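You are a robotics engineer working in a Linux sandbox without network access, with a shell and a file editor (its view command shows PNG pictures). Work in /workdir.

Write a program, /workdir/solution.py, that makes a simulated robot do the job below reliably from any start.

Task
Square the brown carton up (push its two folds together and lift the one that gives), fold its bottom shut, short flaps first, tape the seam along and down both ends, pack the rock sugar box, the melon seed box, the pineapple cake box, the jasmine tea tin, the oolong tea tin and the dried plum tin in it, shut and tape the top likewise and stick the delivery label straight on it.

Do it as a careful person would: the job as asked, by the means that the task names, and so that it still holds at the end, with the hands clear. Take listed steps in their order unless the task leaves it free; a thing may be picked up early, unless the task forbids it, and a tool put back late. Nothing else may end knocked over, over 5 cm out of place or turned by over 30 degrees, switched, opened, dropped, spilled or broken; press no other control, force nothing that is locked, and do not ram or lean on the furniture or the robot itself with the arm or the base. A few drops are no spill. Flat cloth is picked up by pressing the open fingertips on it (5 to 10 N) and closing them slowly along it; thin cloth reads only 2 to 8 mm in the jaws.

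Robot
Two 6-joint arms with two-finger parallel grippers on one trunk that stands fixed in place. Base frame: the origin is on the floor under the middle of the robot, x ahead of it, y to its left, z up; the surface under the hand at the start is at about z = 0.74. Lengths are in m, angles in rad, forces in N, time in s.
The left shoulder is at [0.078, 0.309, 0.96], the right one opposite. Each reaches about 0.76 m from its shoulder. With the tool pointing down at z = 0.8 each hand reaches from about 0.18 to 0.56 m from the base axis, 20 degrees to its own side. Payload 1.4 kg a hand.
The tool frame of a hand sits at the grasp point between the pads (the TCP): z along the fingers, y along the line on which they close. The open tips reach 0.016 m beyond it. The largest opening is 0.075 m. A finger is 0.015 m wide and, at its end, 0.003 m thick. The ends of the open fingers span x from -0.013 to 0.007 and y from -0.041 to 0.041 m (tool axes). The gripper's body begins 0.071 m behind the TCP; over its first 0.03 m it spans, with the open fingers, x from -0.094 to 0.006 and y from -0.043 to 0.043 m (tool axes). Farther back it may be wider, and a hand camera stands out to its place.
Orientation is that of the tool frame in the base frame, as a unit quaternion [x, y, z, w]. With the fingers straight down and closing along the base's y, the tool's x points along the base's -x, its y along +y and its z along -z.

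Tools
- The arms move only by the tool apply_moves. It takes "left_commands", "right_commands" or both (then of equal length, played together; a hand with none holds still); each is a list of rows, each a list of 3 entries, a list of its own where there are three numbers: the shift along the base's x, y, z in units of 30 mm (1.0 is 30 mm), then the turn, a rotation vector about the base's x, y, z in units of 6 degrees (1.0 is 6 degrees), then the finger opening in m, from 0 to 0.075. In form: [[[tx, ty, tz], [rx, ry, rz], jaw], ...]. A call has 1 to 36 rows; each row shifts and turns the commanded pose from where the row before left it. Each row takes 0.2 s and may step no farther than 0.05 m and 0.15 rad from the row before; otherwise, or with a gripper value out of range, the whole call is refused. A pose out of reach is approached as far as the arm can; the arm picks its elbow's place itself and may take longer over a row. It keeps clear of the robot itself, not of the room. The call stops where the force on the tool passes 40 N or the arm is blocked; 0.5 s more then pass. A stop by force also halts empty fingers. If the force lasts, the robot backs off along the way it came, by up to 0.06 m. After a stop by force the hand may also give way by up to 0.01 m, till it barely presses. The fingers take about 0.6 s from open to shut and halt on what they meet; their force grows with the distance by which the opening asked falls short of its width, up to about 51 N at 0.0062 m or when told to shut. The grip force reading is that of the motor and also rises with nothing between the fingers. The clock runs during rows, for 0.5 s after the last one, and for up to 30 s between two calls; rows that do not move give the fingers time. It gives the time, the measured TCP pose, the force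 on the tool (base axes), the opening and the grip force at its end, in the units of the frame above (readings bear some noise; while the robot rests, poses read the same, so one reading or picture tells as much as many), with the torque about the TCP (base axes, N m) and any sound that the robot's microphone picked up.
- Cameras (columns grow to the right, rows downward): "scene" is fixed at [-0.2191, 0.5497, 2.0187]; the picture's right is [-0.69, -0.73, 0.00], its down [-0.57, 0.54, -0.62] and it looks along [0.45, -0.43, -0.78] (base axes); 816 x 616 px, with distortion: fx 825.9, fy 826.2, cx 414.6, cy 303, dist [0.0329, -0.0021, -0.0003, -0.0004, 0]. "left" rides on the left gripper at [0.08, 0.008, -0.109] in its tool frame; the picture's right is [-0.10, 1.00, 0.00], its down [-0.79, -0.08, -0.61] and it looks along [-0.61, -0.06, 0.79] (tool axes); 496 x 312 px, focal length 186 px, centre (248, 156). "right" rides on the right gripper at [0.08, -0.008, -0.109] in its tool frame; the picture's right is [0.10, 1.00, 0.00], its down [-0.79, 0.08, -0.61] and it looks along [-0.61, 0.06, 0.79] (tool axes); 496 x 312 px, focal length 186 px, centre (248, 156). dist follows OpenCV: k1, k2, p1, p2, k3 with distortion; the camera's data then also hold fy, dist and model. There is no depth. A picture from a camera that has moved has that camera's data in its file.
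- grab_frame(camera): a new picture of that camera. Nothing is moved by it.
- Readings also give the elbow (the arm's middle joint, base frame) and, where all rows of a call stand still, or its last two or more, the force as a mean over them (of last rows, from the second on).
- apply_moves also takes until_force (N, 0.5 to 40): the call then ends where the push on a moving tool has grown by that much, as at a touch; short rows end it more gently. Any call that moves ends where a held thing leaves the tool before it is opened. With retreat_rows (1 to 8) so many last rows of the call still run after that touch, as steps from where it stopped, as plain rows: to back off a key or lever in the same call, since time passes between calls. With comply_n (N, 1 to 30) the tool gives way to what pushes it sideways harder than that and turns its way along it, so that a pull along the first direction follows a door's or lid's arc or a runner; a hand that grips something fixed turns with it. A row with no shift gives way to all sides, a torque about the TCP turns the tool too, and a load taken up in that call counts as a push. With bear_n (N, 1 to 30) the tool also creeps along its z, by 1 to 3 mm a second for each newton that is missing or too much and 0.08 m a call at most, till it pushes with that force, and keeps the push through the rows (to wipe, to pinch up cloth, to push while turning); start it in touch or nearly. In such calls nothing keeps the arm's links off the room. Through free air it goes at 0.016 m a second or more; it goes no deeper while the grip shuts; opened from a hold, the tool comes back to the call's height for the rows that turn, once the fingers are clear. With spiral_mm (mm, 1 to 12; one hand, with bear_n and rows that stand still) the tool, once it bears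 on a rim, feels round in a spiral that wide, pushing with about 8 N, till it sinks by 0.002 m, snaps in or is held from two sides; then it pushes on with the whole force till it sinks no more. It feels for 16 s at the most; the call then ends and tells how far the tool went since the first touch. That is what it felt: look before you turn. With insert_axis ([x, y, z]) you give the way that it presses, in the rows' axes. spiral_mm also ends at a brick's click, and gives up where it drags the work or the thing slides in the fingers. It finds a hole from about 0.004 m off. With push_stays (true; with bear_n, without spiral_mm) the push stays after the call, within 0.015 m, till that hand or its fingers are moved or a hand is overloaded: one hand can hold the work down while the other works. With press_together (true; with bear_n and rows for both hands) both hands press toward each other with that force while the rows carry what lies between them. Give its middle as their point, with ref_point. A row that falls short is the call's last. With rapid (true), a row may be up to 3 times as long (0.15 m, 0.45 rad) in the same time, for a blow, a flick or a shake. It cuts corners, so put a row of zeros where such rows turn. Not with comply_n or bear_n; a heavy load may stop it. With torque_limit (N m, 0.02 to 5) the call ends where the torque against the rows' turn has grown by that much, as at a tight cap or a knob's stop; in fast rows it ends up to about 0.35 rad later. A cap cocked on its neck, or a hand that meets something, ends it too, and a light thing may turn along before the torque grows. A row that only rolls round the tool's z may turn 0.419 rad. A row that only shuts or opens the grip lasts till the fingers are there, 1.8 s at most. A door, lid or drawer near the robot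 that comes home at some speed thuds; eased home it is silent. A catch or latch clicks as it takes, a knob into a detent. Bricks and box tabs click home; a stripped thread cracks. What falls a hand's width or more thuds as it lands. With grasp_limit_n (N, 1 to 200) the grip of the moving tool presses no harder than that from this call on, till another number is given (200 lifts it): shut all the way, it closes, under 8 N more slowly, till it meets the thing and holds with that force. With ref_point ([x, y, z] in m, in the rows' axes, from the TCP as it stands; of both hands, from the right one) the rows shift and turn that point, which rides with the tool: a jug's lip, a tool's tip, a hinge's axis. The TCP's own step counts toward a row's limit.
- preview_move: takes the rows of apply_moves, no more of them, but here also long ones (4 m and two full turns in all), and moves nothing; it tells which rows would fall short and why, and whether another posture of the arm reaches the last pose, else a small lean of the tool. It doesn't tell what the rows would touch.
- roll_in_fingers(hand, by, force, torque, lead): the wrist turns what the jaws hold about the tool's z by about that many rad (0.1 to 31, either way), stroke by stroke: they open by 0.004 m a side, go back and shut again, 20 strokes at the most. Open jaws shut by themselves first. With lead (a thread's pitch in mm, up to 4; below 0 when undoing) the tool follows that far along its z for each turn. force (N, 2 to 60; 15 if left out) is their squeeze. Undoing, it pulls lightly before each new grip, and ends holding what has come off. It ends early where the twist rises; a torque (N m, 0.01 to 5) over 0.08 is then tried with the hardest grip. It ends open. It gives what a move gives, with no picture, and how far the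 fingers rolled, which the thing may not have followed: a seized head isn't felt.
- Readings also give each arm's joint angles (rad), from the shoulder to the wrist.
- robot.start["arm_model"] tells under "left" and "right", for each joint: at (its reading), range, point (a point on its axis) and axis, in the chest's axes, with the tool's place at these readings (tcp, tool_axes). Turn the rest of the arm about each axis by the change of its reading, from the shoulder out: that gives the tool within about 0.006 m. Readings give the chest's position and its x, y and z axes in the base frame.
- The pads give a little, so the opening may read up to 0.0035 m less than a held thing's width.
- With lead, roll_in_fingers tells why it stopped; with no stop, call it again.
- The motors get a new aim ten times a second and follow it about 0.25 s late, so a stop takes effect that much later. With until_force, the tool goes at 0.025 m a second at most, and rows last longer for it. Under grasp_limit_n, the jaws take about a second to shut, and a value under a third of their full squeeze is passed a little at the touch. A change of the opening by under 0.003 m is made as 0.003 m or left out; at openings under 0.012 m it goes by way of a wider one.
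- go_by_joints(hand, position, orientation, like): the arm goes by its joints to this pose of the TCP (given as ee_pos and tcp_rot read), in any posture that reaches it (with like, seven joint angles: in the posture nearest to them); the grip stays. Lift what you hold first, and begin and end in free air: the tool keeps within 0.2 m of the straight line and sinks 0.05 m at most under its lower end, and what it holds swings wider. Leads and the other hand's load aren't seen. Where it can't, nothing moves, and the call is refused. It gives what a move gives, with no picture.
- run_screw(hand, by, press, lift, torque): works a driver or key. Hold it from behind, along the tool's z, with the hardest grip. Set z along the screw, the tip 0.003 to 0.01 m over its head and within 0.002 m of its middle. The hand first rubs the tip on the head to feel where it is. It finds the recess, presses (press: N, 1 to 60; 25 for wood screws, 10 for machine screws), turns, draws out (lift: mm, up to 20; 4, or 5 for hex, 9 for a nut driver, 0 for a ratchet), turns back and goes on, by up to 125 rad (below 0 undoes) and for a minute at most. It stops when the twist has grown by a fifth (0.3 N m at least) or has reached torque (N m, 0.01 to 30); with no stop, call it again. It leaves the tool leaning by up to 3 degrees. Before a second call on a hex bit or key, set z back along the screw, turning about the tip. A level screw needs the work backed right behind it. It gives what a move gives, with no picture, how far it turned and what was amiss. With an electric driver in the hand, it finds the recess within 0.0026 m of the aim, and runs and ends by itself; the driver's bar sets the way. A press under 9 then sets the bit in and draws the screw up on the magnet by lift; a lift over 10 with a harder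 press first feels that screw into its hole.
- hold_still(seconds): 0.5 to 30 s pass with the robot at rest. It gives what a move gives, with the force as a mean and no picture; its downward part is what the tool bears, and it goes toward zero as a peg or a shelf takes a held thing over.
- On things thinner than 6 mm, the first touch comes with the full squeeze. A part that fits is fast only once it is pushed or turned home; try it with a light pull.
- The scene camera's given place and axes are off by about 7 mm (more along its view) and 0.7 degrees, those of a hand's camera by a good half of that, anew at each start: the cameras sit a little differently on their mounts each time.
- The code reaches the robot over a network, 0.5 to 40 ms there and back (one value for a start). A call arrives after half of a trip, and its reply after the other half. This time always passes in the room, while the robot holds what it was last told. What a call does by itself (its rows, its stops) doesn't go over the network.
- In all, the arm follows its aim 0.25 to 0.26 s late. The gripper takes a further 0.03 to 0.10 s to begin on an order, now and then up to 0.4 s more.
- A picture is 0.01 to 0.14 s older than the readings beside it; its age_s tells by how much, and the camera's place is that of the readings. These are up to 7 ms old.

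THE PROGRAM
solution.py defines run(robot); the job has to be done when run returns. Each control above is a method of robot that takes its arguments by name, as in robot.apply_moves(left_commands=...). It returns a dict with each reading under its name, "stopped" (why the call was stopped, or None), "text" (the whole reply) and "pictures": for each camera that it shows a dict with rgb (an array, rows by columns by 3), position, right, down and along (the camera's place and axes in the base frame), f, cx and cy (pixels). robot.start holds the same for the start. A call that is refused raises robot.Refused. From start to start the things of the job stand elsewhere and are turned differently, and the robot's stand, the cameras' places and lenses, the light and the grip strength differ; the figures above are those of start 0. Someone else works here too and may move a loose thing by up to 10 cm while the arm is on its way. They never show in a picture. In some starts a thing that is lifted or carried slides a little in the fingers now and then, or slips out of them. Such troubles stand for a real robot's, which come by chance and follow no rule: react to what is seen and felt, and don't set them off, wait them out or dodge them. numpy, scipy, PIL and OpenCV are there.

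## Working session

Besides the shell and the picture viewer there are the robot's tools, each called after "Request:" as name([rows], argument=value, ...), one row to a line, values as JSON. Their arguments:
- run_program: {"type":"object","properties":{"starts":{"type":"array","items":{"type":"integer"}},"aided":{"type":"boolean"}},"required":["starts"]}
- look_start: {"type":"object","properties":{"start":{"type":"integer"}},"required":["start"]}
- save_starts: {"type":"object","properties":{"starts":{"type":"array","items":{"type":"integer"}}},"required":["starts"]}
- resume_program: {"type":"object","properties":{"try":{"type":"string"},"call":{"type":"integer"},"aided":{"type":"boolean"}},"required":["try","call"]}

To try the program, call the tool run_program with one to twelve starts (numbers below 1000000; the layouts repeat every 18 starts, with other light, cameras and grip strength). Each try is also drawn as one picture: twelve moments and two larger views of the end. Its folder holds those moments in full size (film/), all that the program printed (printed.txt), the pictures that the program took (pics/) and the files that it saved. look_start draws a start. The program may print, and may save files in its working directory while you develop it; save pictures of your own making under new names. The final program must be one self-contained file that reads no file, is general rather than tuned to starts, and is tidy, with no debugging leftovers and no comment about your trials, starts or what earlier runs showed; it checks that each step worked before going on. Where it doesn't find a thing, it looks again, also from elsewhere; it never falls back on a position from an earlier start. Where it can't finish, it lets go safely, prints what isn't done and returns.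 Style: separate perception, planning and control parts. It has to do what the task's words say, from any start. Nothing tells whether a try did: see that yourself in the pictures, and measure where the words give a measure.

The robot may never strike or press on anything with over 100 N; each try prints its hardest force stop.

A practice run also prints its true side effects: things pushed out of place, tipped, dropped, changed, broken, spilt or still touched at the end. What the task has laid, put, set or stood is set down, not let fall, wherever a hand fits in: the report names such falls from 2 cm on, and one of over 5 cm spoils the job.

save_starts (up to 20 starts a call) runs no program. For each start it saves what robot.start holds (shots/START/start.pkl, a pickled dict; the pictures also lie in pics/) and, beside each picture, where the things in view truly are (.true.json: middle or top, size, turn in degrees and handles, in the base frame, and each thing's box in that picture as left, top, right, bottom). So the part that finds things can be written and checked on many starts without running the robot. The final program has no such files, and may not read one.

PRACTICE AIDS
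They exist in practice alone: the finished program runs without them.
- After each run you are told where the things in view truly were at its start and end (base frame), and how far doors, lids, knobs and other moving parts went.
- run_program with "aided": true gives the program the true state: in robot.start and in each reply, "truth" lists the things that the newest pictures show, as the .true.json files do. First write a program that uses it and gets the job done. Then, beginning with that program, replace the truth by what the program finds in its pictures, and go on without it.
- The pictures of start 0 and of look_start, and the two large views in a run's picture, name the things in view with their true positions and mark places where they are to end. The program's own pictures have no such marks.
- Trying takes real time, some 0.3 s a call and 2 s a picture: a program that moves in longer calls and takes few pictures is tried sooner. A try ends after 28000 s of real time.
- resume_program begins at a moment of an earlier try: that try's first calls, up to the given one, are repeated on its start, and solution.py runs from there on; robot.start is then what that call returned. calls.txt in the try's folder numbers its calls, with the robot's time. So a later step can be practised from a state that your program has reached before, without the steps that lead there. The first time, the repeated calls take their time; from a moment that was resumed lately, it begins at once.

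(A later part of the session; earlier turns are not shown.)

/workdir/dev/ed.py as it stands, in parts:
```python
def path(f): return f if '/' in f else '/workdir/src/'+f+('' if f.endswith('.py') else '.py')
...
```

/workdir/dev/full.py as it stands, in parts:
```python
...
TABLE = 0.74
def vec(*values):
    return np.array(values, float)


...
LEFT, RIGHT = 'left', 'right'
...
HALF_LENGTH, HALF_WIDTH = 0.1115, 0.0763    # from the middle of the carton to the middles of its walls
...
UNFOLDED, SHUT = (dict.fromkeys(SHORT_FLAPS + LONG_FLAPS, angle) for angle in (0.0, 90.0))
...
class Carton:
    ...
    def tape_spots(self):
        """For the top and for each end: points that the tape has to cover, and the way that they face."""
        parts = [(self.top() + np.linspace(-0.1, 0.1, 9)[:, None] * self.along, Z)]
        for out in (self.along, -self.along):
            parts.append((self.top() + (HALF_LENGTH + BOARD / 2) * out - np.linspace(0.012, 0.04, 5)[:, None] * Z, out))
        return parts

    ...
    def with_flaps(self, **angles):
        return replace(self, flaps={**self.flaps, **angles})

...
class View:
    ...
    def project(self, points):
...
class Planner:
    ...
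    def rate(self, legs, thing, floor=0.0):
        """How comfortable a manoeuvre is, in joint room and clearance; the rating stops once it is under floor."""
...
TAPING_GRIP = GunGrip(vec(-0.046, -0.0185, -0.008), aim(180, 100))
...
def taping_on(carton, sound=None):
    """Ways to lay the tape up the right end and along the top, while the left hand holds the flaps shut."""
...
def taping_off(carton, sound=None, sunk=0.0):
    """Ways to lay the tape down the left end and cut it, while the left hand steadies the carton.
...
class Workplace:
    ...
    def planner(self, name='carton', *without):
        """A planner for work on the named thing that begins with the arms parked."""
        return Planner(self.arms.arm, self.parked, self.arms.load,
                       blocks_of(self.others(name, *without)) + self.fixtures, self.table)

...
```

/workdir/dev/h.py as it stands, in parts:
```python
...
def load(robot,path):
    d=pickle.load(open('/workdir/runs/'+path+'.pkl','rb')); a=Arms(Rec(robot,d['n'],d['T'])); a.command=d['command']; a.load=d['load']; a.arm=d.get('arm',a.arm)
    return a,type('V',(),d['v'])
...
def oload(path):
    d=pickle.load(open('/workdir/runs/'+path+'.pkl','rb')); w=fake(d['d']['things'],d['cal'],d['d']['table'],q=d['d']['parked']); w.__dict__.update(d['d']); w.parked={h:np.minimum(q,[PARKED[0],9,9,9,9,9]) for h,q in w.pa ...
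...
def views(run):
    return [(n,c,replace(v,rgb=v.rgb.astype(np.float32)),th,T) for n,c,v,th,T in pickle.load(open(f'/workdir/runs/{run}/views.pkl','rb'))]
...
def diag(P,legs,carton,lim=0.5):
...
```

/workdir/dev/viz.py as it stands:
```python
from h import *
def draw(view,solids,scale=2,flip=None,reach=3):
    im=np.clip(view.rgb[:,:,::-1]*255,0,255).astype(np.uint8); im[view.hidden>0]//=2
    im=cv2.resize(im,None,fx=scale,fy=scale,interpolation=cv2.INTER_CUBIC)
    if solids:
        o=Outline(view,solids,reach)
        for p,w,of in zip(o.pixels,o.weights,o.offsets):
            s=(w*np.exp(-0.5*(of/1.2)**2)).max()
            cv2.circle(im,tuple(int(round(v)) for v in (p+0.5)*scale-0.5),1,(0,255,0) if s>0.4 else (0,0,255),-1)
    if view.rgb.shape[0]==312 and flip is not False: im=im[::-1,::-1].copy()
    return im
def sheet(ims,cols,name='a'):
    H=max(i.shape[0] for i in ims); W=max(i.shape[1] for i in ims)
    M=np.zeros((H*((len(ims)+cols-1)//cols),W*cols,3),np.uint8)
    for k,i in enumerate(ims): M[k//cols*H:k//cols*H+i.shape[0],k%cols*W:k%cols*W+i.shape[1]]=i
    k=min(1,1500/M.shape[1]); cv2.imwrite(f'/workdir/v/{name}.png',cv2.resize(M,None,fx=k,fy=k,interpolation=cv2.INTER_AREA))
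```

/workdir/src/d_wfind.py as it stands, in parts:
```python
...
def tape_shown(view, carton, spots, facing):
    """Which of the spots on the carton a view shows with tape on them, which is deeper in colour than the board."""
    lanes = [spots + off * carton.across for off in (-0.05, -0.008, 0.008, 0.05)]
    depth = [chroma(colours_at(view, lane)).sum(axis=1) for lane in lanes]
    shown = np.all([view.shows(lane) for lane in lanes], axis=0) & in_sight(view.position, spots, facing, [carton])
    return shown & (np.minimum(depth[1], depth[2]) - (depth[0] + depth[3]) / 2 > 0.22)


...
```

View /workdir/runs/110_start49/film.png

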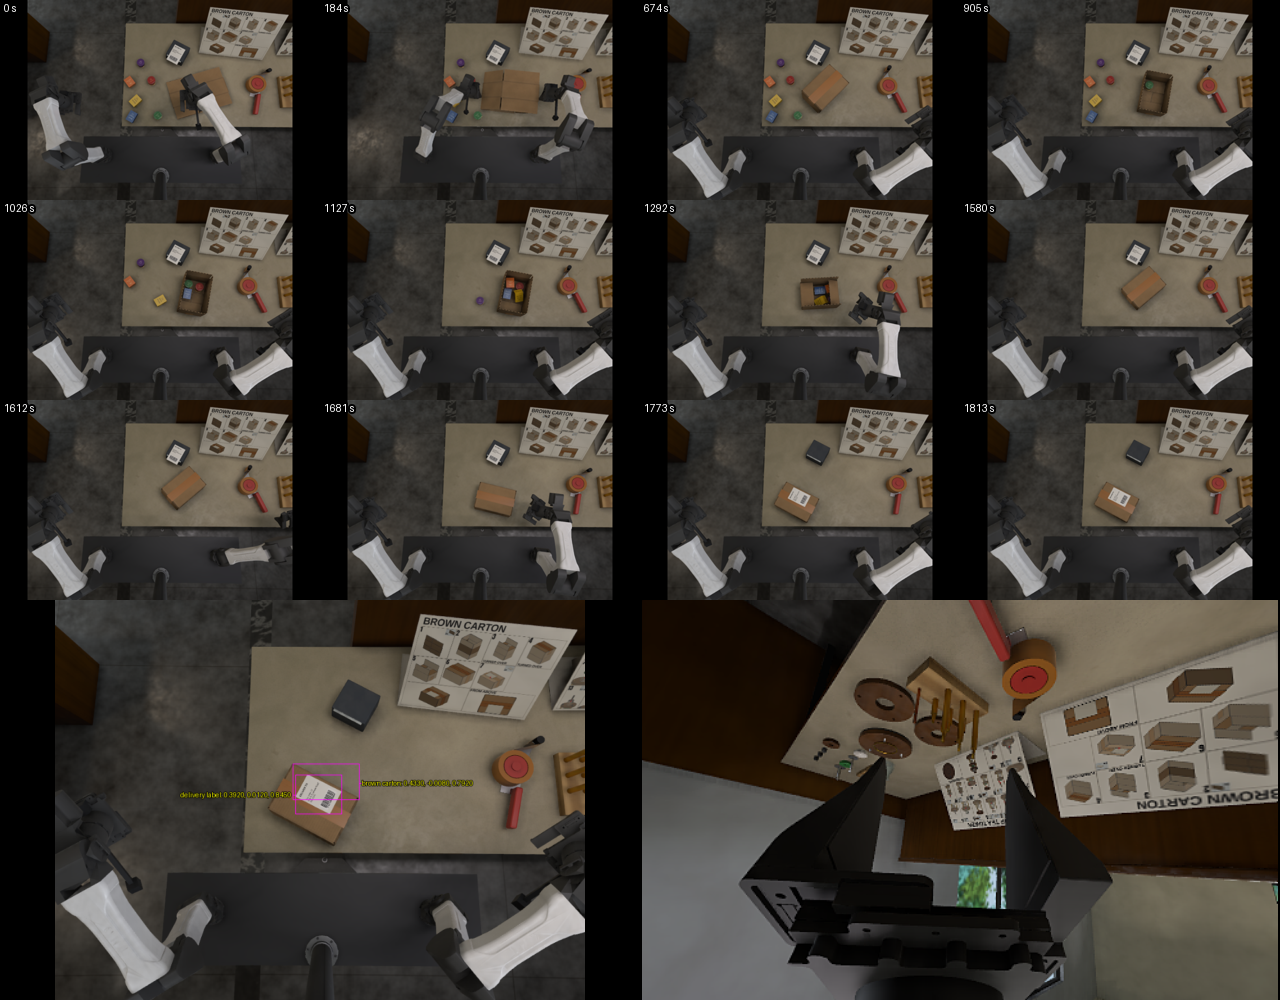

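```bash
cd /workdir; for s in 48 49 50 51 52 53; do echo "== $s"; grep -E "touches|before|^0 survey" runs/110_start$s/log.txt | cut -c1-200; done; grep -vE "touches|before" runs/110_start48/log.txt | tail -22 | cut -c1-190
```

```text
== 48
   touches llrr [-0.5  0.3  4.2  5. ] -> [-1.1 -0.2 -1.1  0.1] 
   before cart(-1,-1,0) gun(2,1,1) feed(-1,2,0) rock(-2,2,0) melo(-2,2,-0) pine(-1,1,-0) jasm(-1,2,0) oolo(-1,2,0) drie(-0,3,0)
0 survey call 47 cpu 18 cart(-3,-2,0) gun(-1,1,1) feed(-3,1,0) rock(-3,1,-0) melo(-4,1,-0) pine(-3,-0,-0) jasm(-3,1,0) oolo(-3,1,0) drie(-2,1,0)
== 49
   touches lllrrr [-5.7 -5.7 -6.3 -3.4 -4.2 -4.9] -> [-2.  -2.6 -3.1 -1.3 -1.9 -2.5] 
   before cart(-4,-2,-1) gun(-7,1,-0) feed(-2,-2,-1) rock(0,3,-0) melo(0,1,-1) pine(1,-0,-1) jasm(-1,3,0) oolo(-0,-1,0) drie(1,-1,0)
0 survey call 53 cpu 18 cart(-2,-2,-1) gun(-7,1,-0) feed(-1,-2,-1) rock(1,2,-0) melo(1,1,-1) pine(1,-1,-0) jasm(0,2,0) oolo(0,-1,0) drie(1,-1,0)
== 50
   touches lllrrr [ -3.9  -4.6  -2.3  -9.7  -8.9 -10.1] -> [-1.8 -2.7 -0.6 -1.9 -3.5 -5.7] 
   before cart(0,-3,0) feed(-1,0,0) melo(-1,0,-0) pine(-1,-1,-0) jasm(-0,-0,0) oolo(-1,0,0) drie(0,-0,0) gun(-0,1,0) rock(0,1,-1)
0 survey call 53 cpu 20 cart(1,-3,0) feed(-0,0,0) melo(0,1,-0) pine(-0,-1,-0) jasm(-0,0,0) oolo(0,0,0) drie(1,0,0) gun(0,0,0) rock(1,1,-1)
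== 51
   touches lllrrr [-1.3 -0.8 -0.9 -9.5 -9.6 -7.8] -> [-1.5 -1.1 -1.2 -1.7 -2.7 -1.9] 
   before cart(-5,-6,-0) gun(-5,-4,-0) feed(-5,-5,-1) rock(-3,-3,-1) melo(-4,-4,-1) pine(-6,-5,-1) jasm(-3,-4,0) drie(-3,-4,0) oolo(-5,-5,0)
0 survey call 53 cpu 19 cart(-4,-6,-0) gun(-3,-4,-0) feed(-4,-5,-0) rock(-2,-3,-1) melo(-3,-4,-1) pine(-5,-5,-1) jasm(-2,-4,0) drie(-2,-4,0) oolo(-4,-5,0)
== 52
   touches lllrrr [-3.6 -2.4 -3.  -3.6 -3.6 -1.9] -> [-2.9 -1.9 -2.4 -2.4 -2.5 -0.9] 
   before cart(0,-4,0) gun(3,-2,0) feed(-2,-2,1) rock(-2,-3,-0) melo(-1,-3,0) pine(-3,-1,0) jasm(-1,-3,0) oolo(-3,-3,0) drie(-3,-1,0)
0 survey call 53 cpu 19 cart(0,-4,0) gun(3,-2,1) feed(-2,-2,1) rock(-2,-3,0) melo(-1,-3,0) pine(-3,-1,0) jasm(-1,-3,0) oolo(-3,-3,0) drie(-2,-1,0)
== 53
   touches lllrrr [-2.9 -0.9 -2.5 -1.6 -1.5 -5.8] -> [-2.6 -0.7 -2.1 -1.4 -1.1 -4.4] 
   before cart(-2,1,1) gun(-2,4,0) feed(-3,3,0) rock(-4,2,-1) melo(-2,3,-1) pine(-2,3,-0) jasm(-2,5,0) oolo(-4,2,0) drie(-2,3,0)
0 survey call 53 cpu 19 cart(-2,1,1) gun(-2,4,0) feed(-3,4,0) rock(-3,2,-1) melo(-2,3,-1) pine(-2,3,-0) jasm(-2,5,0) oolo(-4,2,0) drie(-2,3,0)
   saw [ 341 -120  866] y-87 sh93 1 0 4 -3 | true [ 346 -118  866] y-87 t90 sh93 B 0 0 1 0 T -0 -0 -0 0
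   3 [ 342 -113  868] y-88 t90 sh91 B 0 0 3 0 T -0 -0 -0 0 l e[-3  1  1] F[1 0 0]
   saw [ 338 -114  866] y-88 sh92 1 0 3 -3 | true [ 341 -113  866] y-88 t90 sh91 B 0 0 1 0 T -0 -0 0 0
   3 [ 342 -111  868] y-88 t91 sh90 B 0 0 2 0 T -0 -0 0 0 l e[-2  0  2] F[ 1  0 -1]
   saw [ 336 -112  866] y-87 sh91 1 0 3 -3 | true [ 341 -111  866] y-88 t90 sh90 B 0 0 1 0 T -0 -0 0 0
   5 [ 335 -112  866] y-87 t90 sh90 B 0 0 2 0 T -0 -0 0 0 r e[-1 -2  0] F[ 0  1 -1]
   at leg 6 of 11 [344 -94 867] y-85 t90 sh87 B 0 15 3 0 T -0 -0 0 0 [ -9. -38.  49.] 0.0
Trying again: stopped in row 36 (right hand): the force on the tool passed its limit at 40 N (the readings are from after the stop).
   recover at call 145 [344 -94 867] y-85 t90 sh87 B 0 15 3 0 T -0 -0 0 0
   saw [341 -73 866] y-84 sh85 1 17 4 -4 | true [346 -72 866] y-84 t90 sh85 B 0 6 1 0 T -0 -0 -1 0
   3 [350 -99 867] y-87 t90 sh91 B 0 6 2 0 T -0 -0 -1 0 l e[ 2 -1  2] F[-1  0  1]
   saw [ 345 -102  866] y-87 sh92 0 16 3 -3 | true [349 -99 866] y-87 t90 sh91 B 0 6 1 0 T -0 -0 -1 0
   5 [346 -99 866] y-87 t90 sh91 B 0 6 2 0 T -0 -0 -0 0 r e[4 9 0] F[-1  0 -1]
   7 [348 -98 866] y-87 t90 sh90 B 0 84 3 0 T -0 -0 -1 0 r e[ 1 11  0] F[ 2 -1  1]
   saw [ 344 -100  866] y-86 sh90 1 83 3 -3 | true [348 -98 866] y-87 t90 sh90 B 0 84 1 0 T -0 -0 -1 0
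   3 [ 350 -104  866] y-87 t90 sh91 B 0 84 2 0 T -0 -0 -0 0 l e[2 0 2] F[ 2 -1  0]
   saw [ 346 -105  866] y-87 sh91 1 83 3 -3 | true [ 350 -104  866] y-87 t90 sh91 B 0 84 1 0 T -0 -0 -0 0
   5 [ 351 -103  866] y-86 t90 sh89 B 0 84 4 0 T -0 -0 -0 0 l e[ 1 -2  3] F[ 1 -1 -1]
   at leg 6 of 11 [ 366 -115  866] y-89 t90 sh87 B 2 84 4 0 T -0 -0 -0 0 [-17.  60.  50.] 0.0
Trying again: the left hand is not where it should be.
   recover at call 211 [ 366 -115  866] y-89 t90 sh87 B 2 84 4 0 T -0 -0 -0 0
TROUBLE in 3 right hand out of reach, approached as far as the arm can: row 5 (row 5: joint 4 at its end (1 is at the shoulder) | go:2346 < draw_back:2587 < back_off:2595 < recover:2612 call
```

```bash
cd /workdir
cat src/f2_flaps.py; sed -n 1,40p runs/110_start48/calls.txt | tail -3; grep -n "" runs/110_start48/calls.txt | sed -n 143,147p | cut -c1-200; ls runs/110_start48/film
```

```text
# ======================================================================================
# Planning: the flaps
# ======================================================================================

# A flap's angle, with the push on a short flap or the torque on a long one that takes it there.
SHORT_PUSH = [(0, 1), (10, 3), (20, 4), (30, 5), (45, 5), (60, 5), (75, 5), (92, 5), (110, 5), (125, 5), (135, 6)]
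LONG_TWIST = [(0, 0), (10, 0.3), (20, 0.45), (35, 0.4), (50, 0.3), (65, 0.28), (80, 0.27)]


def on_flap(carton, side, waypoint, angle=None):
    """A waypoint that is given for an upright flap, turned with that flap."""
    hinge, way, _ = carton.hinge(side)
    return waypoint.turned(turn(way, -(carton.flaps[side] if angle is None else angle)), hinge)


def bracing(carton, hand):
    """Ways to steady the carton by its near flap: the legs that take hold and those that let go."""
    for pitch, flip in itertools.product((50, 70, 35, 95), (0, 180)):
        along = SIDE[hand] * carton.along
        grasp = on_flap(carton, NEAR, Waypoint(carton.hinge(NEAR)[0] + 0.05 * Z - 0.06 * along,
                                               aim(azimuth(along), pitch, flip), 0.05))
        above = grasp.turned(turn(carton.along, 12), grasp.p).shifted(0.052 * Z - 0.02 * along)
        yield ([reach(hand, above), move(hand, grasp), pinch_card(hand, grasp),
                move(hand, replace(grasp, jaw=0, force=-3 * Z), rows=3)],
               [move(hand, replace(grasp, jaw=0), rows=2), release(hand, grasp), move(hand, above)])


def folding_short(carton, side, farthest):
    """Ways to push a short flap in with the hand on its side, near the wall that the other hand steadies."""
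    square = replace(carton, shear=90)
    result = riding_wall(square, carton).with_flaps(**{side: 0.6 * farthest})
    for (take_hold, let_go), slant in itertools.product(bracing(carton, OTHER[side]), (20, 30, None)):
        def pushing(angle, push, lean=None, radius=0.06):
            stance = riding_wall(replace(carton, shear=np.interp(angle, [0, 30], [carton.shear, 90])), carton)
            hinge, way, into = stance.hinge(side)
            out, onward = cos(angle) * Z + sin(angle) * into, cos(angle) * into - sin(angle) * Z
            aside = np.interp(angle, [30, 75], [0.04, 0]) if slant is None else np.interp(angle, [45, 75], [0.05, 0.026])
            tip = hinge + SIDE[side] * aside * way + radius * out - 0.005 * onward
            lean = np.interp(angle, [30, 60, 110], [30, 18, 4]) if lean is None else lean
            if slant is None:
                return fingertip(tip - 0.006 * onward, aim(azimuth(SIDE[side] * carton.along), 68 - 0.8 * lean), push * onward)
            return fingertip(tip, inward(side, carton.yaw, lean, slant - np.interp(angle, [40, 90], [0, 15])), push * onward)

        yield [*take_hold, reach(side, pushing(-30, 0, 30, 0.095)),
               move(side, pushing(-20, 0), after=result.with_flaps(**{side: farthest})),
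               move(side, *(pushing(*stage) for stage in SHORT_PUSH if stage[0] <= farthest), rows=4, hold=7),
               move(side, *(pushing(angle, 0) for angle in (100, 70, 40) if angle < farthest),
                    pushing(25, 0, 30, 0.1), rows=2, after=result),
               *let_go]


def riding_wall(carton, before):
    """The carton shifted so that its near wall is where it was before."""
    return replace(carton, place=carton.place + before.wall(NEAR)[0] - carton.wall(NEAR)[0])


def keeping_down(carton):
    """Ways for the right fingertip to keep the right flap down: the legs that press it, and the one that leaves it."""
    hinge, _, into = carton.hinge(RIGHT)
    first = min(carton.flaps[RIGHT], 75)
    for flip, pitch in ((0, 85), (180, 60), (0, 70), (180, 80)):
        def down(angle, push, up=0.0):
            return pressing(hinge - 0.036 * carton.across + 0.052 * (cos(angle) * Z + sin(angle) * into) + (0.002 + up) * Z,
                            aim(carton.yaw + flip, pitch), push)

        yield ([reach(RIGHT, down(first, 0, 0.075)),
                move(RIGHT, down(first, 0, 0.012), down((first + 95) / 2, 1.8), down(95, 3), rows=4,
                     after=carton.with_flaps(right=88))],
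               [move(RIGHT, down(85, 0), down(first, 0, 0.075), rows=3)])


def folding_long(carton, side):
    """Ways to pinch a long flap at its left end and fold it; the hand lies so flat that it passes the other one.

    The right flap is kept down while the first long flap goes over it.
    """
    hinge, way, _ = carton.hinge(side)
    aids = keeping_down(carton) if side == FAR else [([], [])]
    for (press, leave), pitch in itertools.product(aids, (6, 12, 0)):
        grasp = Waypoint(hinge - 0.095 * carton.along + 0.046 * Z, aim(carton.yaw, pitch), 0.04)

        def folded(angle, torque=0.0, push=3.0 if carton.taped else 5.0, jaw=0.0):
            return replace(on_flap(carton, side, grasp, angle), jaw=jaw, force=-push * Z, point=hinge, torque=-torque * way)

        def state(angle):
            return carton.with_flaps(**{side: angle, RIGHT: 88})

        taken, loose = on_flap(carton, side, grasp), folded(50, 0, 0, 0.025)
        stages = [stage for stage in LONG_TWIST if stage[0] >= min(carton.flaps[side] - 5, 80)]
        yield [reach(LEFT, taken.shifted(0.03 * Z - 0.06 * carton.along)),
               move(LEFT, taken.shifted(0.004 * Z - 0.045 * carton.along), exact=True), move(LEFT, taken, slack=0.012),
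               pinch_card(LEFT, taken), *press,
               *(move(LEFT, folded(*stage), rows=4, hold=12 * (stage is stages[-1]), width=(0.0005, 0.008), slack=0.02,
                      after=state(stage[0])) for stage in stages),
               move(LEFT, replace(loose, jaw=0), rows=6, after=state(50)), release(LEFT, loose),
               move(LEFT, loose.shifted(0.005 * Z - 0.05 * carton.along), loose.shifted(0.05 * Z - 0.06 * carton.along),
                    after=state(46)), *leave]
38 91.2 s apply_moves
39 92.7 s apply_moves
40 96.1 s apply_moves
143:143 341.8 s apply_moves
144:144 342.9 s apply_moves
145:145 350.5 s apply_moves
146:146 351.4 s apply_moves
147:147 353.3 s apply_moves
00_0s.png
01_22s.png
02_50s.png
03_96s.png
04_123s.png
05_153s.png
06_207s.png
07_255s.png
08_302s.png
09_378s.png
10_452s.png
11_510s.png
```

```bash
cd /workdir && cat dev/sv.py; for s in 52 53; do echo == $s; sed -n '/^3 fold_short/,$p' runs/110_start$s/log.txt | cut -c1-170 | sed 's/ T -\?[0-9] -\?[0-9] -\?[0-9] -\?[0-9]//' | head -48; done
```

```text
"""sheet of a run's views: sv.py RUN cols [indices]"""
from viz import *
V=views(sys.argv[1]); idx=[int(i) for i in sys.argv[3:]] or range(len(V))
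ims=[]
for i in idx:
    n,c,v,th,T=V[i]; im=np.clip(v.rgb[:,:,::-1]*255,0,255).astype(np.uint8)
    im=im[::-1,::-1].copy() if c!='scene' else cv2.resize(im[100:500,90:726],(496,312),interpolation=cv2.INTER_AREA)
    cv2.putText(im,f'{i} {n} {c}',(3,14),0,0.45,(0,255,255)); ims.append(im)
sheet(ims,int(sys.argv[2])); print(len(V))
== 52
3 fold_short_flaps call 162 cpu 3 [ 263 -222  866] y-87 t90 sh92 B 97 82 -0 0
   3 [ 350 -279  866] y-79 t90 sh88 B 97 82 -0 0 l e[ 1 -7  6] F[ 2 -5 -1] r e[-1  2  2] F[1 3 0]
   saw [ 349 -281  866] y-78 sh87 92 82 1 -2 | true [ 350 -279  866] y-79 t90 sh88 B 97 82 -0 0
   3 [ 389 -297  866] y-54 t90 sh87 B 96 82 -0 0 l e[ 5 -5  4] F[ 3 -2 -1] r e[0 2 0] F[-2  5  0]
   saw [ 387 -299  866] y-54 sh88 93 82 2 -2 | true [ 387 -296  866] y-55 t90 sh87 B 96 82 -0 0
   5 [ 387 -296  866] y-55 t90 sh87 B 96 94 -0 -1 r e[-1  1 -1] F[ 0  0 -1]
   6 [ 387 -296  866] y-55 t90 sh87 B 96 94 -0 1 l e[ 2 -2 -4] F[ 1 -2 -6]
   7 [ 387 -297  867] y-55 t90 sh87 B 96 94 -0 11 l e[ 3 -2 -3] F[ 1 -3 -5]
   8 [ 387 -297  867] y-55 t90 sh87 B 96 94 -0 21 l e[ 2 -2 -4] F[ 2 -4 -6]
   9 [ 388 -298  866] y-54 t90 sh87 B 96 94 -0 36 l e[ 2 -3 -4] F[ 1 -1 -6]
   10 [ 388 -298  866] y-54 t90 sh87 B 96 94 -0 50 l e[ 2 -4 -5] F[ 1 -2 -5]
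   11 [ 388 -299  866] y-55 t90 sh88 B 96 94 -0 66 l e[ 3 -3 -5] F[-1  1 -6]
   12 [ 388 -298  866] y-55 t90 sh88 B 96 94 -0 79 l e[ 2 -4 -3] F[ 0 -1 -8]
   13 [ 386 -299  867] y-55 t90 sh88 B 96 95 -0 52 l e[ 3 -3 -2] F[ 0 -1  0]
   15 [ 386 -299  866] y-55 t90 sh88 B 96 95 -0 46 l e[ 3 -5 -3] F[-1  0  2]
   saw [ 388 -301  866] y-54 sh88 93 86 0 46 | true [ 386 -299  866] y-55 t90 sh88 B 96 88 -0 46
   4 [ 385 -300  866] y-55 t90 sh88 B 96 88 -1 46 l e[ 1 -2 -4] F[ 2 -1 -5]
   5 [ 386 -301  866] y-55 t90 sh88 B 96 88 8 46 l e[ 1 -4 -4] F[ 1 -2 -8]
   6 [ 387 -300  867] y-55 t90 sh88 B 96 88 18 46 l e[ 1 -4 -3] F[-1  0 -4]
   7 [ 387 -300  866] y-55 t90 sh88 B 96 88 33 45 l e[ 1 -4 -3] F[ 0  0 -5]
   8 [ 387 -300  866] y-55 t90 sh88 B 96 88 48 45 l e[ 2 -3 -3] F[ 2 -1 -7]
   9 [ 387 -300  866] y-55 t90 sh88 B 96 88 63 45 l e[ 2 -3 -3] F[ 1  0 -7]
   10 [ 387 -300  866] y-55 t90 sh88 B 96 89 79 45 l e[ 3 -4 -2] F[ 0  0 -6]
   11 [ 387 -299  867] y-55 t90 sh89 B 96 88 50 45 l e[ 2 -3  0] F[0 0 0]
   13 [ 387 -300  866] y-55 t90 sh89 B 96 88 46 45 l e[ 4 -4 -3] F[0 0 1]
   saw [ 388 -301  866] y-55 sh89 93 82 46 45 | true [ 387 -300  866] y-55 t90 sh89 B 96 88 46 45
   3 [ 314 -281  867] y-56 t90 sh90 B 96 86 46 45 l e[ 2 -4  5] F[ 2 -3  0] r e[-1  3 -1] F[-3  2  0]
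   saw [ 311 -280  866] y-56 sh89 94 86 46 45 | true [ 310 -278  866] y-56 t90 sh90 B 96 86 46 45
   3 [ 310 -278  866] y-56 t90 sh90 B 96 86 46 45 r e[1 0 0] F[0 0 2]
   3 [ 310 -278  866] y-56 t90 sh90 B 96 86 46 45 r e[ 2 -1  0] F[0 0 1]
   4 [ 310 -278  866] y-56 t90 sh90 B 96 90 90 89 l e[ 0 -2 -4] F[  1  -2 -11]
   5 [ 310 -278  866] y-56 t90 sh90 B 96 90 90 90 l e[ 0 -2 -4] F[ -1   1 -12] r e[-2  5 -4] F[ 1 -1  1]
   6 [ 310 -278  866] y-56 t90 sh90 B 96 90 90 90 r e[ 0  4 -3] F[ 0  0 -8]
   9 [ 310 -278  866] y-56 t90 sh90 B 96 90 90 90 r e[-2  3 -2] F[-1  1 -6]
   3 [ 314 -285  866] y-56 t90 sh90 B 96 90 90 90 l e[-1  2 -7] F[  0  -1 -11] r e[ 4 -3  0] F[ 2 -2 -1]
   saw [ 315 -286  866] y-56 sh89 90 90 90 90 | true [ 314 -284  866] y-56 t90 sh90 B 96 90 90 90
Trying again: the seam is not taped.
   recover at call 312 [ 314 -284  866] y-56 t90 sh90 B 96 90 90 90
   saw [ 315 -287  866] y-55 sh90 90 90 90 90 | true [ 314 -284  866] y-56 t90 sh90 B 96 90 90 90
   3 [ 314 -284  866] y-56 t90 sh90 B 96 90 90 90 r e[ 0 -1 -2] F[-1  2  2]
   4 [ 314 -284  866] y-56 t90 sh90 B 96 90 90 90 l e[-2 -1 -5] F[  0   0 -11]
   saw [ 322 -299  866] y-55 sh90 90 90 90 90 | true [ 321 -297  866] y-55 t90 sh90 B 96 90 90 90
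Trying again: the seam is not taped.
   recover at call 392 [ 321 -297  866] y-55 t90 sh90 B 96 90 90 90
   saw [ 322 -298  866] y-54 sh90 90 90 90 90 | true [ 321 -297  866] y-55 t90 sh90 B 96 90 90 90
   3 [ 296 -279  866] y-59 t90 sh90 B 96 90 90 90 l e[ 3 -5  2] F[ 1 -2  0] r e[-2  2  0] F[-3  4  0]
   saw [ 295 -280  866] y-59 sh90 90 90 90 90 | true [ 294 -277  866] y-59 t90 sh90 B 96 90 90 90
   3 [ 294 -277  866] y-59 t90 sh90 B 96 90 90 90 r e[ 1  1 -1] F[0 0 0]
== 53
3 fold_short_flaps call 178 cpu 3 [ 311 -162  866] y-89 t90 sh92 B 96 81 1 -1
   5 [ 308 -160  866] y-88 t90 sh91 B 96 92 1 -3 r e[-2  0  2] F[ 1  0 -4]
   6 [ 308 -160  866] y-88 t90 sh91 B 96 92 1 -1 l e[3 2 0] F[ 0  0 -8]
   7 [ 308 -160  866] y-88 t90 sh91 B 96 92 1 9 l e[2 2 0] F[ 0  0 -6]
   8 [ 309 -160  866] y-88 t90 sh91 B 96 92 1 19 l e[ 3  2 -1] F[ 1 -1 -8]
   9 [ 309 -160  866] y-88 t90 sh91 B 96 92 1 34 l e[1 2 0] F[-1  2 -6]
   10 [ 308 -160  866] y-88 t90 sh91 B 96 92 1 49 l e[1 2 1] F[ 0 -1 -6]
   11 [ 309 -160  866] y-88 t90 sh91 B 96 92 1 64 l e[0 1 0] F[ 0  0 -5]
   12 [ 309 -160  866] y-89 t90 sh91 B 96 92 1 80 l e[1 1 0] F[ 0  0 -6]
   13 [ 309 -160  866] y-89 t90 sh90 B 96 92 1 51 l e[2 0 1] F[-1  0  0]
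   15 [ 309 -160  866] y-89 t90 sh90 B 96 92 1 47 l e[ 1  1 -4] F[ 1 -1  1]
   saw [ 308 -155  866] y-89 sh90 90 84 1 46 | true [ 309 -160  866] y-89 t90 sh90 B 96 86 1 46
   4 [ 308 -160  866] y-89 t90 sh90 B 96 86 0 46 l e[ 1  2 -1] F[ 0 -2 -5]
   5 [ 308 -160  866] y-89 t90 sh90 B 96 86 10 46 l e[ 0  2 -1] F[ 0  0 -5]
   6 [ 308 -160  866] y-89 t90 sh90 B 96 86 19 46 l e[ 1  3 -1] F[ 1 -1 -3]
   7 [ 308 -160  866] y-88 t90 sh90 B 96 86 35 46 l e[ 1  2 -1] F[ 0  0 -6]
   8 [ 308 -160  866] y-88 t90 sh90 B 96 87 49 46 l e[ 0  2 -1] F[ 0 -1 -5]
   9 [ 309 -161  866] y-88 t90 sh90 B 96 88 65 46 l e[ 2  2 -1] F[ 0 -1 -8]
   10 [ 308 -161  866] y-88 t90 sh90 B 96 89 80 46 l e[1 1 0] F[ 1  0 -5]
   11 [ 311 -160  866] y-88 t90 sh90 B 96 87 50 46 l e[3 2 0] F[ 0  0 -1]
   13 [ 311 -160  866] y-88 t90 sh90 B 96 87 47 46 l e[ 2 -1 -1] F[0 0 1]
   saw [ 309 -153  866] y-88 sh89 90 86 47 45 | true [ 311 -160  866] y-88 t90 sh90 B 96 87 47 46
   3 [ 343 -191  866] y-67 t90 sh90 B 96 87 47 46 l e[ 3 -2  6] F[ 0 -3 -1] r e[-3  3  3] F[0 3 1]
   saw [ 341 -186  866] y-67 sh90 90 88 47 45 | true [ 343 -191  866] y-67 t90 sh90 B 96 87 47 46
   3 [ 383 -223  866] y-45 t90 sh90 B 96 87 47 46 l e[ 4 -3  8] F[ 3 -3 -1] r e[-3  1  2] F[-2  2 -1]
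   saw [ 381 -217  866] y-45 sh90 86 87 46 45 | true [ 382 -222  866] y-45 t90 sh90 B 96 87 47 46
   3 [ 382 -222  866] y-45 t90 sh90 B 96 87 47 46 r e[ 0 -1  0] F[0 1 1]
   4 [ 383 -221  866] y-46 t90 sh90 B 96 90 90 90 l e[-2  4 -2] F[  0   0 -11]
   5 [ 383 -221  866] y-46 t90 sh90 B 96 90 90 90 l e[-2  4 -3] F[  0   0 -12] r e[-3  1 -4] F[0 0 0]
   6 [ 383 -221  866] y-46 t90 sh90 B 96 90 90 90 r e[-1  1 -1] F[ 0  0 -7]
   9 [ 383 -221  866] y-46 t90 sh90 B 96 90 90 90 r e[ -8   7 -10] F[ 1 -1 -2]
   at leg 3 of 7 [ 394 -224  866] y-44 t90 sh90 B 96 90 90 90 [-2.  6. -5.] [ 2. -4. -0.] 0.0 0.0217
Trying again: the tape does not come off the roll.
   recover at call 288 [ 394 -224  866] y-44 t90 sh90 B 96 90 90 90
   saw [ 391 -218  866] y-44 sh90 90 90 90 90 | true [ 394 -224  866] y-44 t90 sh90 B 96 90 90 90
   3 [ 394 -224  866] y-44 t90 sh90 B 96 90 90 90 r e[ 0 -1  0] F[0 0 1]
   at leg 1 of 11 [ 339 -190  866] y-45 t90 sh90 B 96 90 90 90 [ 6. -0. 26.] 0.0
Trying again: stopped in row 6 (right hand): the held thing left the tool.
   recover at call 329 [ 339 -190  866] y-45 t90 sh90 B 96 90 90 90
   saw [ 337 -184  866] y-45 sh89 90 90 90 90 | true [ 339 -190  866] y-45 t90 sh90 B 95 90 90 90
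   3 [ 383 -222  867] y-45 t90 sh90 B 95 90 90 90 l e[ 1 -5  8] F[ 4 -4 -1] r e[-1  3 -1] F[-2  2  1]
   saw [ 380 -217  866] y-46 sh90 90 90 90 90 | true [ 382 -222  866] y-45 t90 sh90 B 95 90 90 90
TROUBLE in 4 the gun is not to be seen | find:2552 < take_gun:2736 < tape:2784 call 381
```

```bash
cd /workdir && python3 - <<'E'
import sys; sys.path.insert(0,'dev')
from viz import *
V=views('110_start52'); print([(i,n,c[0]) for i,(n,c,*_) in enumerate(V)])
ims=[]
for i,(n,c,v,th,T) in list(enumerate(V))[-7:]:
    k=th['carton']; im=np.clip(v.rgb[:,:,::-1]*255*1.3,0,255).astype(np.uint8)
    s=''
    for spots,f in k.tape_spots():
        t=tape_shown(v,k,spots,f); s+=''.join('x' if a else '.' for a in t)+' '
    cpx=v.project(k.top()[None]-0.03*Z)[0].astype(int); im=np.pad(im,((200,200),(200,200),(0,0)))
    im=cv2.resize(im[cpx[1]+200-100:cpx[1]+200+100,cpx[0]+200-120:cpx[0]+200+120],(480,400),interpolation=cv2.INTER_CUBIC)
    cv2.putText(im,f'{i} {c} {s}',(3,14),0,0.5,(0,255,255)); ims.append(im)
sheet(ims[-6:],3)
E
sed -n 146,163p src/d_wfind.py
```

```text
[(0, 386, 's'), (1, 388, 'l'), (2, 391, 'l'), (3, 396, 's'), (4, 398, 'r'), (5, 399, 's'), (6, 401, 's'), (7, 402, 's'), (8, 404, 'r'), (9, 406, 's'), (10, 408, 'l'), (11, 411, 'l'), (12, 421, 'r'), (13, 422, 's'), (14, 425, 'r'), (15, 426, 's'), (16, 465, 'r'), (17, 466, 's'), (18, 468, 's'), (19, 469, 's'), (20, 471, 'r'), (21, 473, 's'), (22, 475, 'l'), (23, 478, 'l')]
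def colours_at(view, spots):
    return view.sample(view.project(spots)[None])[0]


def colour_share(view, spots, colour, things):
    """How many of the spots that a view shows from above have a colour; None if it shows too few."""
    shown = view.shows(spots) & in_sight(view.position, spots, Z, things)
    return likeness(colours_at(view, spots[shown]), colour).mean() if shown.mean() > 0.3 else None


def tape_shown(view, carton, spots, facing):
    """Which of the spots on the carton a view shows with tape on them, which is deeper in colour than the board."""
    lanes = [spots + off * carton.across for off in (-0.05, -0.008, 0.008, 0.05)]
    depth = [chroma(colours_at(view, lane)).sum(axis=1) for lane in lanes]
    shown = np.all([view.shows(lane) for lane in lanes], axis=0) & in_sight(view.position, spots, facing, [carton])
    return shown & (np.minimum(depth[1], depth[2]) - (depth[0] + depth[3]) / 2 > 0.22)
```

View /workdir/v/a.png

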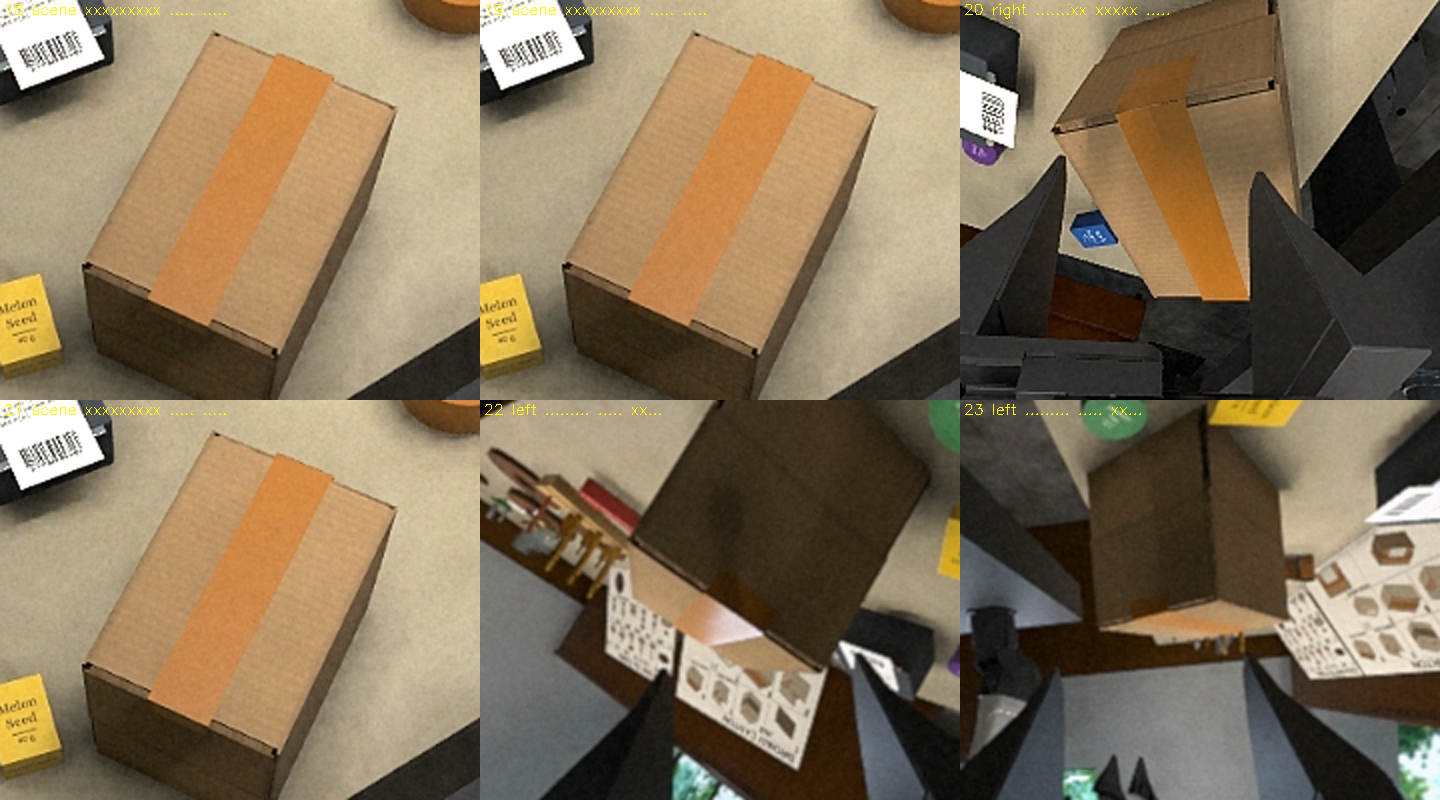

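```bash
cd /workdir && cat > /tmp/t.py <<'E'
import sys; sys.path.insert(0,'dev')
from h import *
for s,ck,pl,yaw in ((52,'3',(310,-278),-56),(53,'3',(382,-222),-45),(49,'4',None,0),(51,'4',None,0),(49,'8',None,0)):
    w=oload(f'110_start{s}/{ck}'); c=w.carton
    if pl: c=replace(c,yaw=yaw,shear=90); c=replace(c,place=vec(pl[0]/1e3,pl[1]/1e3,TABLE)+HALF_WIDTH*c.across)
    c=c.with_flaps(**SHUT); P=w.planner('carton','gun'); P.loads={LEFT:None,RIGHT:TAPING_GRIP.load()}
    print(s,c.place,round(c.yaw),[round(P.rate(l,c,-1),2) for l in taping_off(c)],[round(P.rate(l,c,-1),2) for l in taping_on(c)])
    if pl:
      for l in list(taping_off(c))[:4:2]: diag(P,l,c,0.6); print()
E
python3 /tmp/t.py; grep -E "^   3 .* l e.* r e.*" runs/110_start49/log.txt | grep "F\[.* -1[0-9]\]" | cut -c1-150; grep -B1 -E "^   3 .* l e.*F\[.* -1[0-9]\] r e" runs/110_start{49,51}/log.txt | cut -c1-150
```

```text
52 [ 0.373 -0.235  0.74 ] -56 [-0.44, -0.44, np.float64(0.03), np.float64(-0.42), np.float64(0.29), 0.86, np.float64(-0.02), np.float64(-0.02)] [-0.37, np.float64(0.41)]
 leg 0 rightc 0.29 #1 block 31 [-0.03  0.    1.2 ] ball 48/55
 leg 1 leftq -0.43 #1 q [ 51.  67.  14.  74.  60. -52.] aim [ 51.  67.  14.  74.  60. -52.]
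 leg 1 leftc -0.10 #1 other arm ((43), (41))
 leg 1 lefta 0.27 #2 allowed; apart -0.005
 leg 2 leftq -0.43 #0 q [ 51.  67.  14.  74.  60. -52.] aim [ 51.  72.  16.  81.  64. -51.]
 leg 2 lefta 0.20 #1 allowed; apart -0.006
 leg 2 leftc -0.32 #1 other arm ((43), (41))
 leg 2 rightc -0.32 #0 other arm ((41), (43))
 leg 3 leftq -0.43 #0 q [ 51.  67.  14.  74.  60. -52.] aim [ 51.  72.  16.  83.  64. -51.]
 leg 3 leftc -0.31 #0 other arm ((43), (41))
 leg 3 rightc -0.11 #0 other arm ((41), (43))
 leg 4 rightc 0.40 #0 other arm ((41), (43))
 leg 5 leftq -0.43 #0 q [ 51.  67.  14.  74.  60. -52.] aim [ 51.  72.  16.  80.  64. -51.]
 leg 5 lefta -0.18 #0 allowed; apart -0.010
 leg 5 leftc 0.46 #0 other arm ((25), (37))
 leg 6 leftq -0.44 #1 q [ 46.  63.  14.  74.  52. -54.] aim [ 46.  63.  14.  74.  52. -54.]

 leg 0 rightc 0.29 #1 block 31 [-0.03  0.    1.2 ] ball 48/55
 leg 1 leftq 0.30 #1 q [ 52.  56.  35.  57.  67. -35.] aim [ 52.  56.  35.  57.  67. -35.]
 leg 1 leftc 0.51 #1 other arm ((43), (41))
 leg 2 leftq 0.30 #0 q [ 52.  56.  35.  57.  67. -35.] aim [ 52.  60.  38.  64.  70. -35.]
 leg 2 leftc 0.51 #0 other arm ((43), (41))
 leg 2 rightc 0.54 #0 other arm ((41), (43))
 leg 2 lefta 0.46 #1 allowed; apart -0.003
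 leg 3 leftq 0.30 #0 q [ 52.  56.  35.  57.  67. -35.] aim [ 52.  60.  38.  66.  70. -35.]
 leg 3 leftc 0.58 #0 other arm ((43), (41))
 leg 4 rightc 0.28 #3 other arm ((37), (28))
 leg 5 leftq 0.30 #0 q [ 52.  56.  35.  57.  67. -35.] aim [ 52.  60.  38.  63.  70. -35.]
 leg 5 lefta 0.03 #0 allowed; apart -0.008
 leg 5 leftc 0.28 #0 other arm ((28), (37))
 leg 6 leftq 0.30 #0 q [ 52.  56.  35.  57.  67. -35.] aim [ 52.  56.  35.  57.  67. -35.]

53 [ 0.436 -0.168  0.74 ] -45 [0.14, 0.14, np.float64(-0.05), np.float64(-0.05), np.float64(0.93), np.float64(0.93), np.float64(-0.06), np.float64(-0.06)] [0.28, np.float64(0.6)]
 leg 1 leftq 0.14 #1 q [ 42.  60.  27.  70.  62. -46.] aim [ 42.  60.  27.  70.  62. -46.]
 leg 2 leftq 0.14 #0 q [ 42.  60.  27.  70.  62. -46.] aim [ 42.  64.  30.  76.  66. -45.]
 leg 3 leftq 0.14 #0 q [ 42.  60.  27.  70.  62. -46.] aim [ 42.  64.  30.  78.  66. -45.]
 leg 5 leftq 0.14 #0 q [ 42.  60.  27.  70.  62. -46.] aim [ 42.  64.  30.  75.  66. -46.]
 leg 6 leftq 0.14 #0 q [ 42.  60.  27.  70.  62. -46.] aim [ 42.  60.  27.  70.  62. -46.]

 leg 4 rightc 0.28 #3 other arm ((37), (28))
 leg 5 lefta -0.05 #0 allowed; apart -0.009
 leg 5 leftc 0.28 #0 other arm ((28), (37))

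49 [ 0.435 -0.135  0.74 ] -46 [np.float64(0.65), np.float64(0.49), np.float64(-0.22), np.float64(-0.22), np.float64(0.92), np.float64(0.92), np.float64(-0.19), np.float64(-0.19)] [0.72, np.float64(0.6)]
51 [ 0.404 -0.147  0.74 ] -47 [np.float64(0.04), np.float64(0.56), np.float64(-0.25), np.float64(-0.25), np.float64(0.04), np.float64(0.89), np.float64(-0.19), np.float64(-0.19)] [np.float64(0.68), np.float64(0.6)]
49 [ 0.452 -0.135  0.74 ] -50 [np.float64(-0.46), np.float64(0.14), np.float64(-0.6), np.float64(-0.6), np.float64(-0.46), np.float64(0.56), np.float64(-0.56), np.float64(-0.56)] [0.62, np.float64(0.6)]
   3 [ 383 -189  866] y-45 t90 sh90 B 92 90 90 90 T -0 0 0 2 l e[-1  8 -7] F[ -1   1 -11] r e[2 0 4] F[ 4 -4 -1]
   3 [515 -84 792] y-50 t90 sh90 B 90 90 90 90 T 91 90 90 90 l e[-5  9 -7] F[  0  -1 -11] r e[0 0 5] F[ 3 -4 -1]
runs/110_start49/log.txt-   9 [ 383 -189  866] y-45 t90 sh90 B 92 90 90 90 T -0 0 0 2 r e[ 0  2 -2] F[ 0  1 -8]
runs/110_start49/log.txt:   3 [ 383 -189  866] y-45 t90 sh90 B 92 90 90 90 T -0 0 0 2 l e[-1  8 -7] F[ -1   1 -11] r e[2 0 4] F[ 4 -4 -1]
--
runs/110_start49/log.txt-   9 [515 -84 792] y-50 t90 sh90 B 90 90 90 90 T 91 90 90 90 r e[-2 -2 -2] F[ 1  1 -6]
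runs/110_start49/log.txt:   3 [515 -84 792] y-50 t90 sh90 B 90 90 90 90 T 91 90 90 90 l e[-5  9 -7] F[  0  -1 -11] r e[0 0 5] F[ 3 -4 -1]
--
runs/110_start51/log.txt-   9 [ 351 -198  866] y-46 t90 sh90 B 93 90 90 90 T 0 0 0 1 r e[-3  1 -3] F[ 0  1 -5]
runs/110_start51/log.txt:   3 [ 352 -199  866] y-46 t90 sh90 B 93 90 90 90 T 0 0 0 1 l e[-4  6 -5] F[  0   0 -11] r e[ 2 -1  7] F[ 3 -4  0]
```

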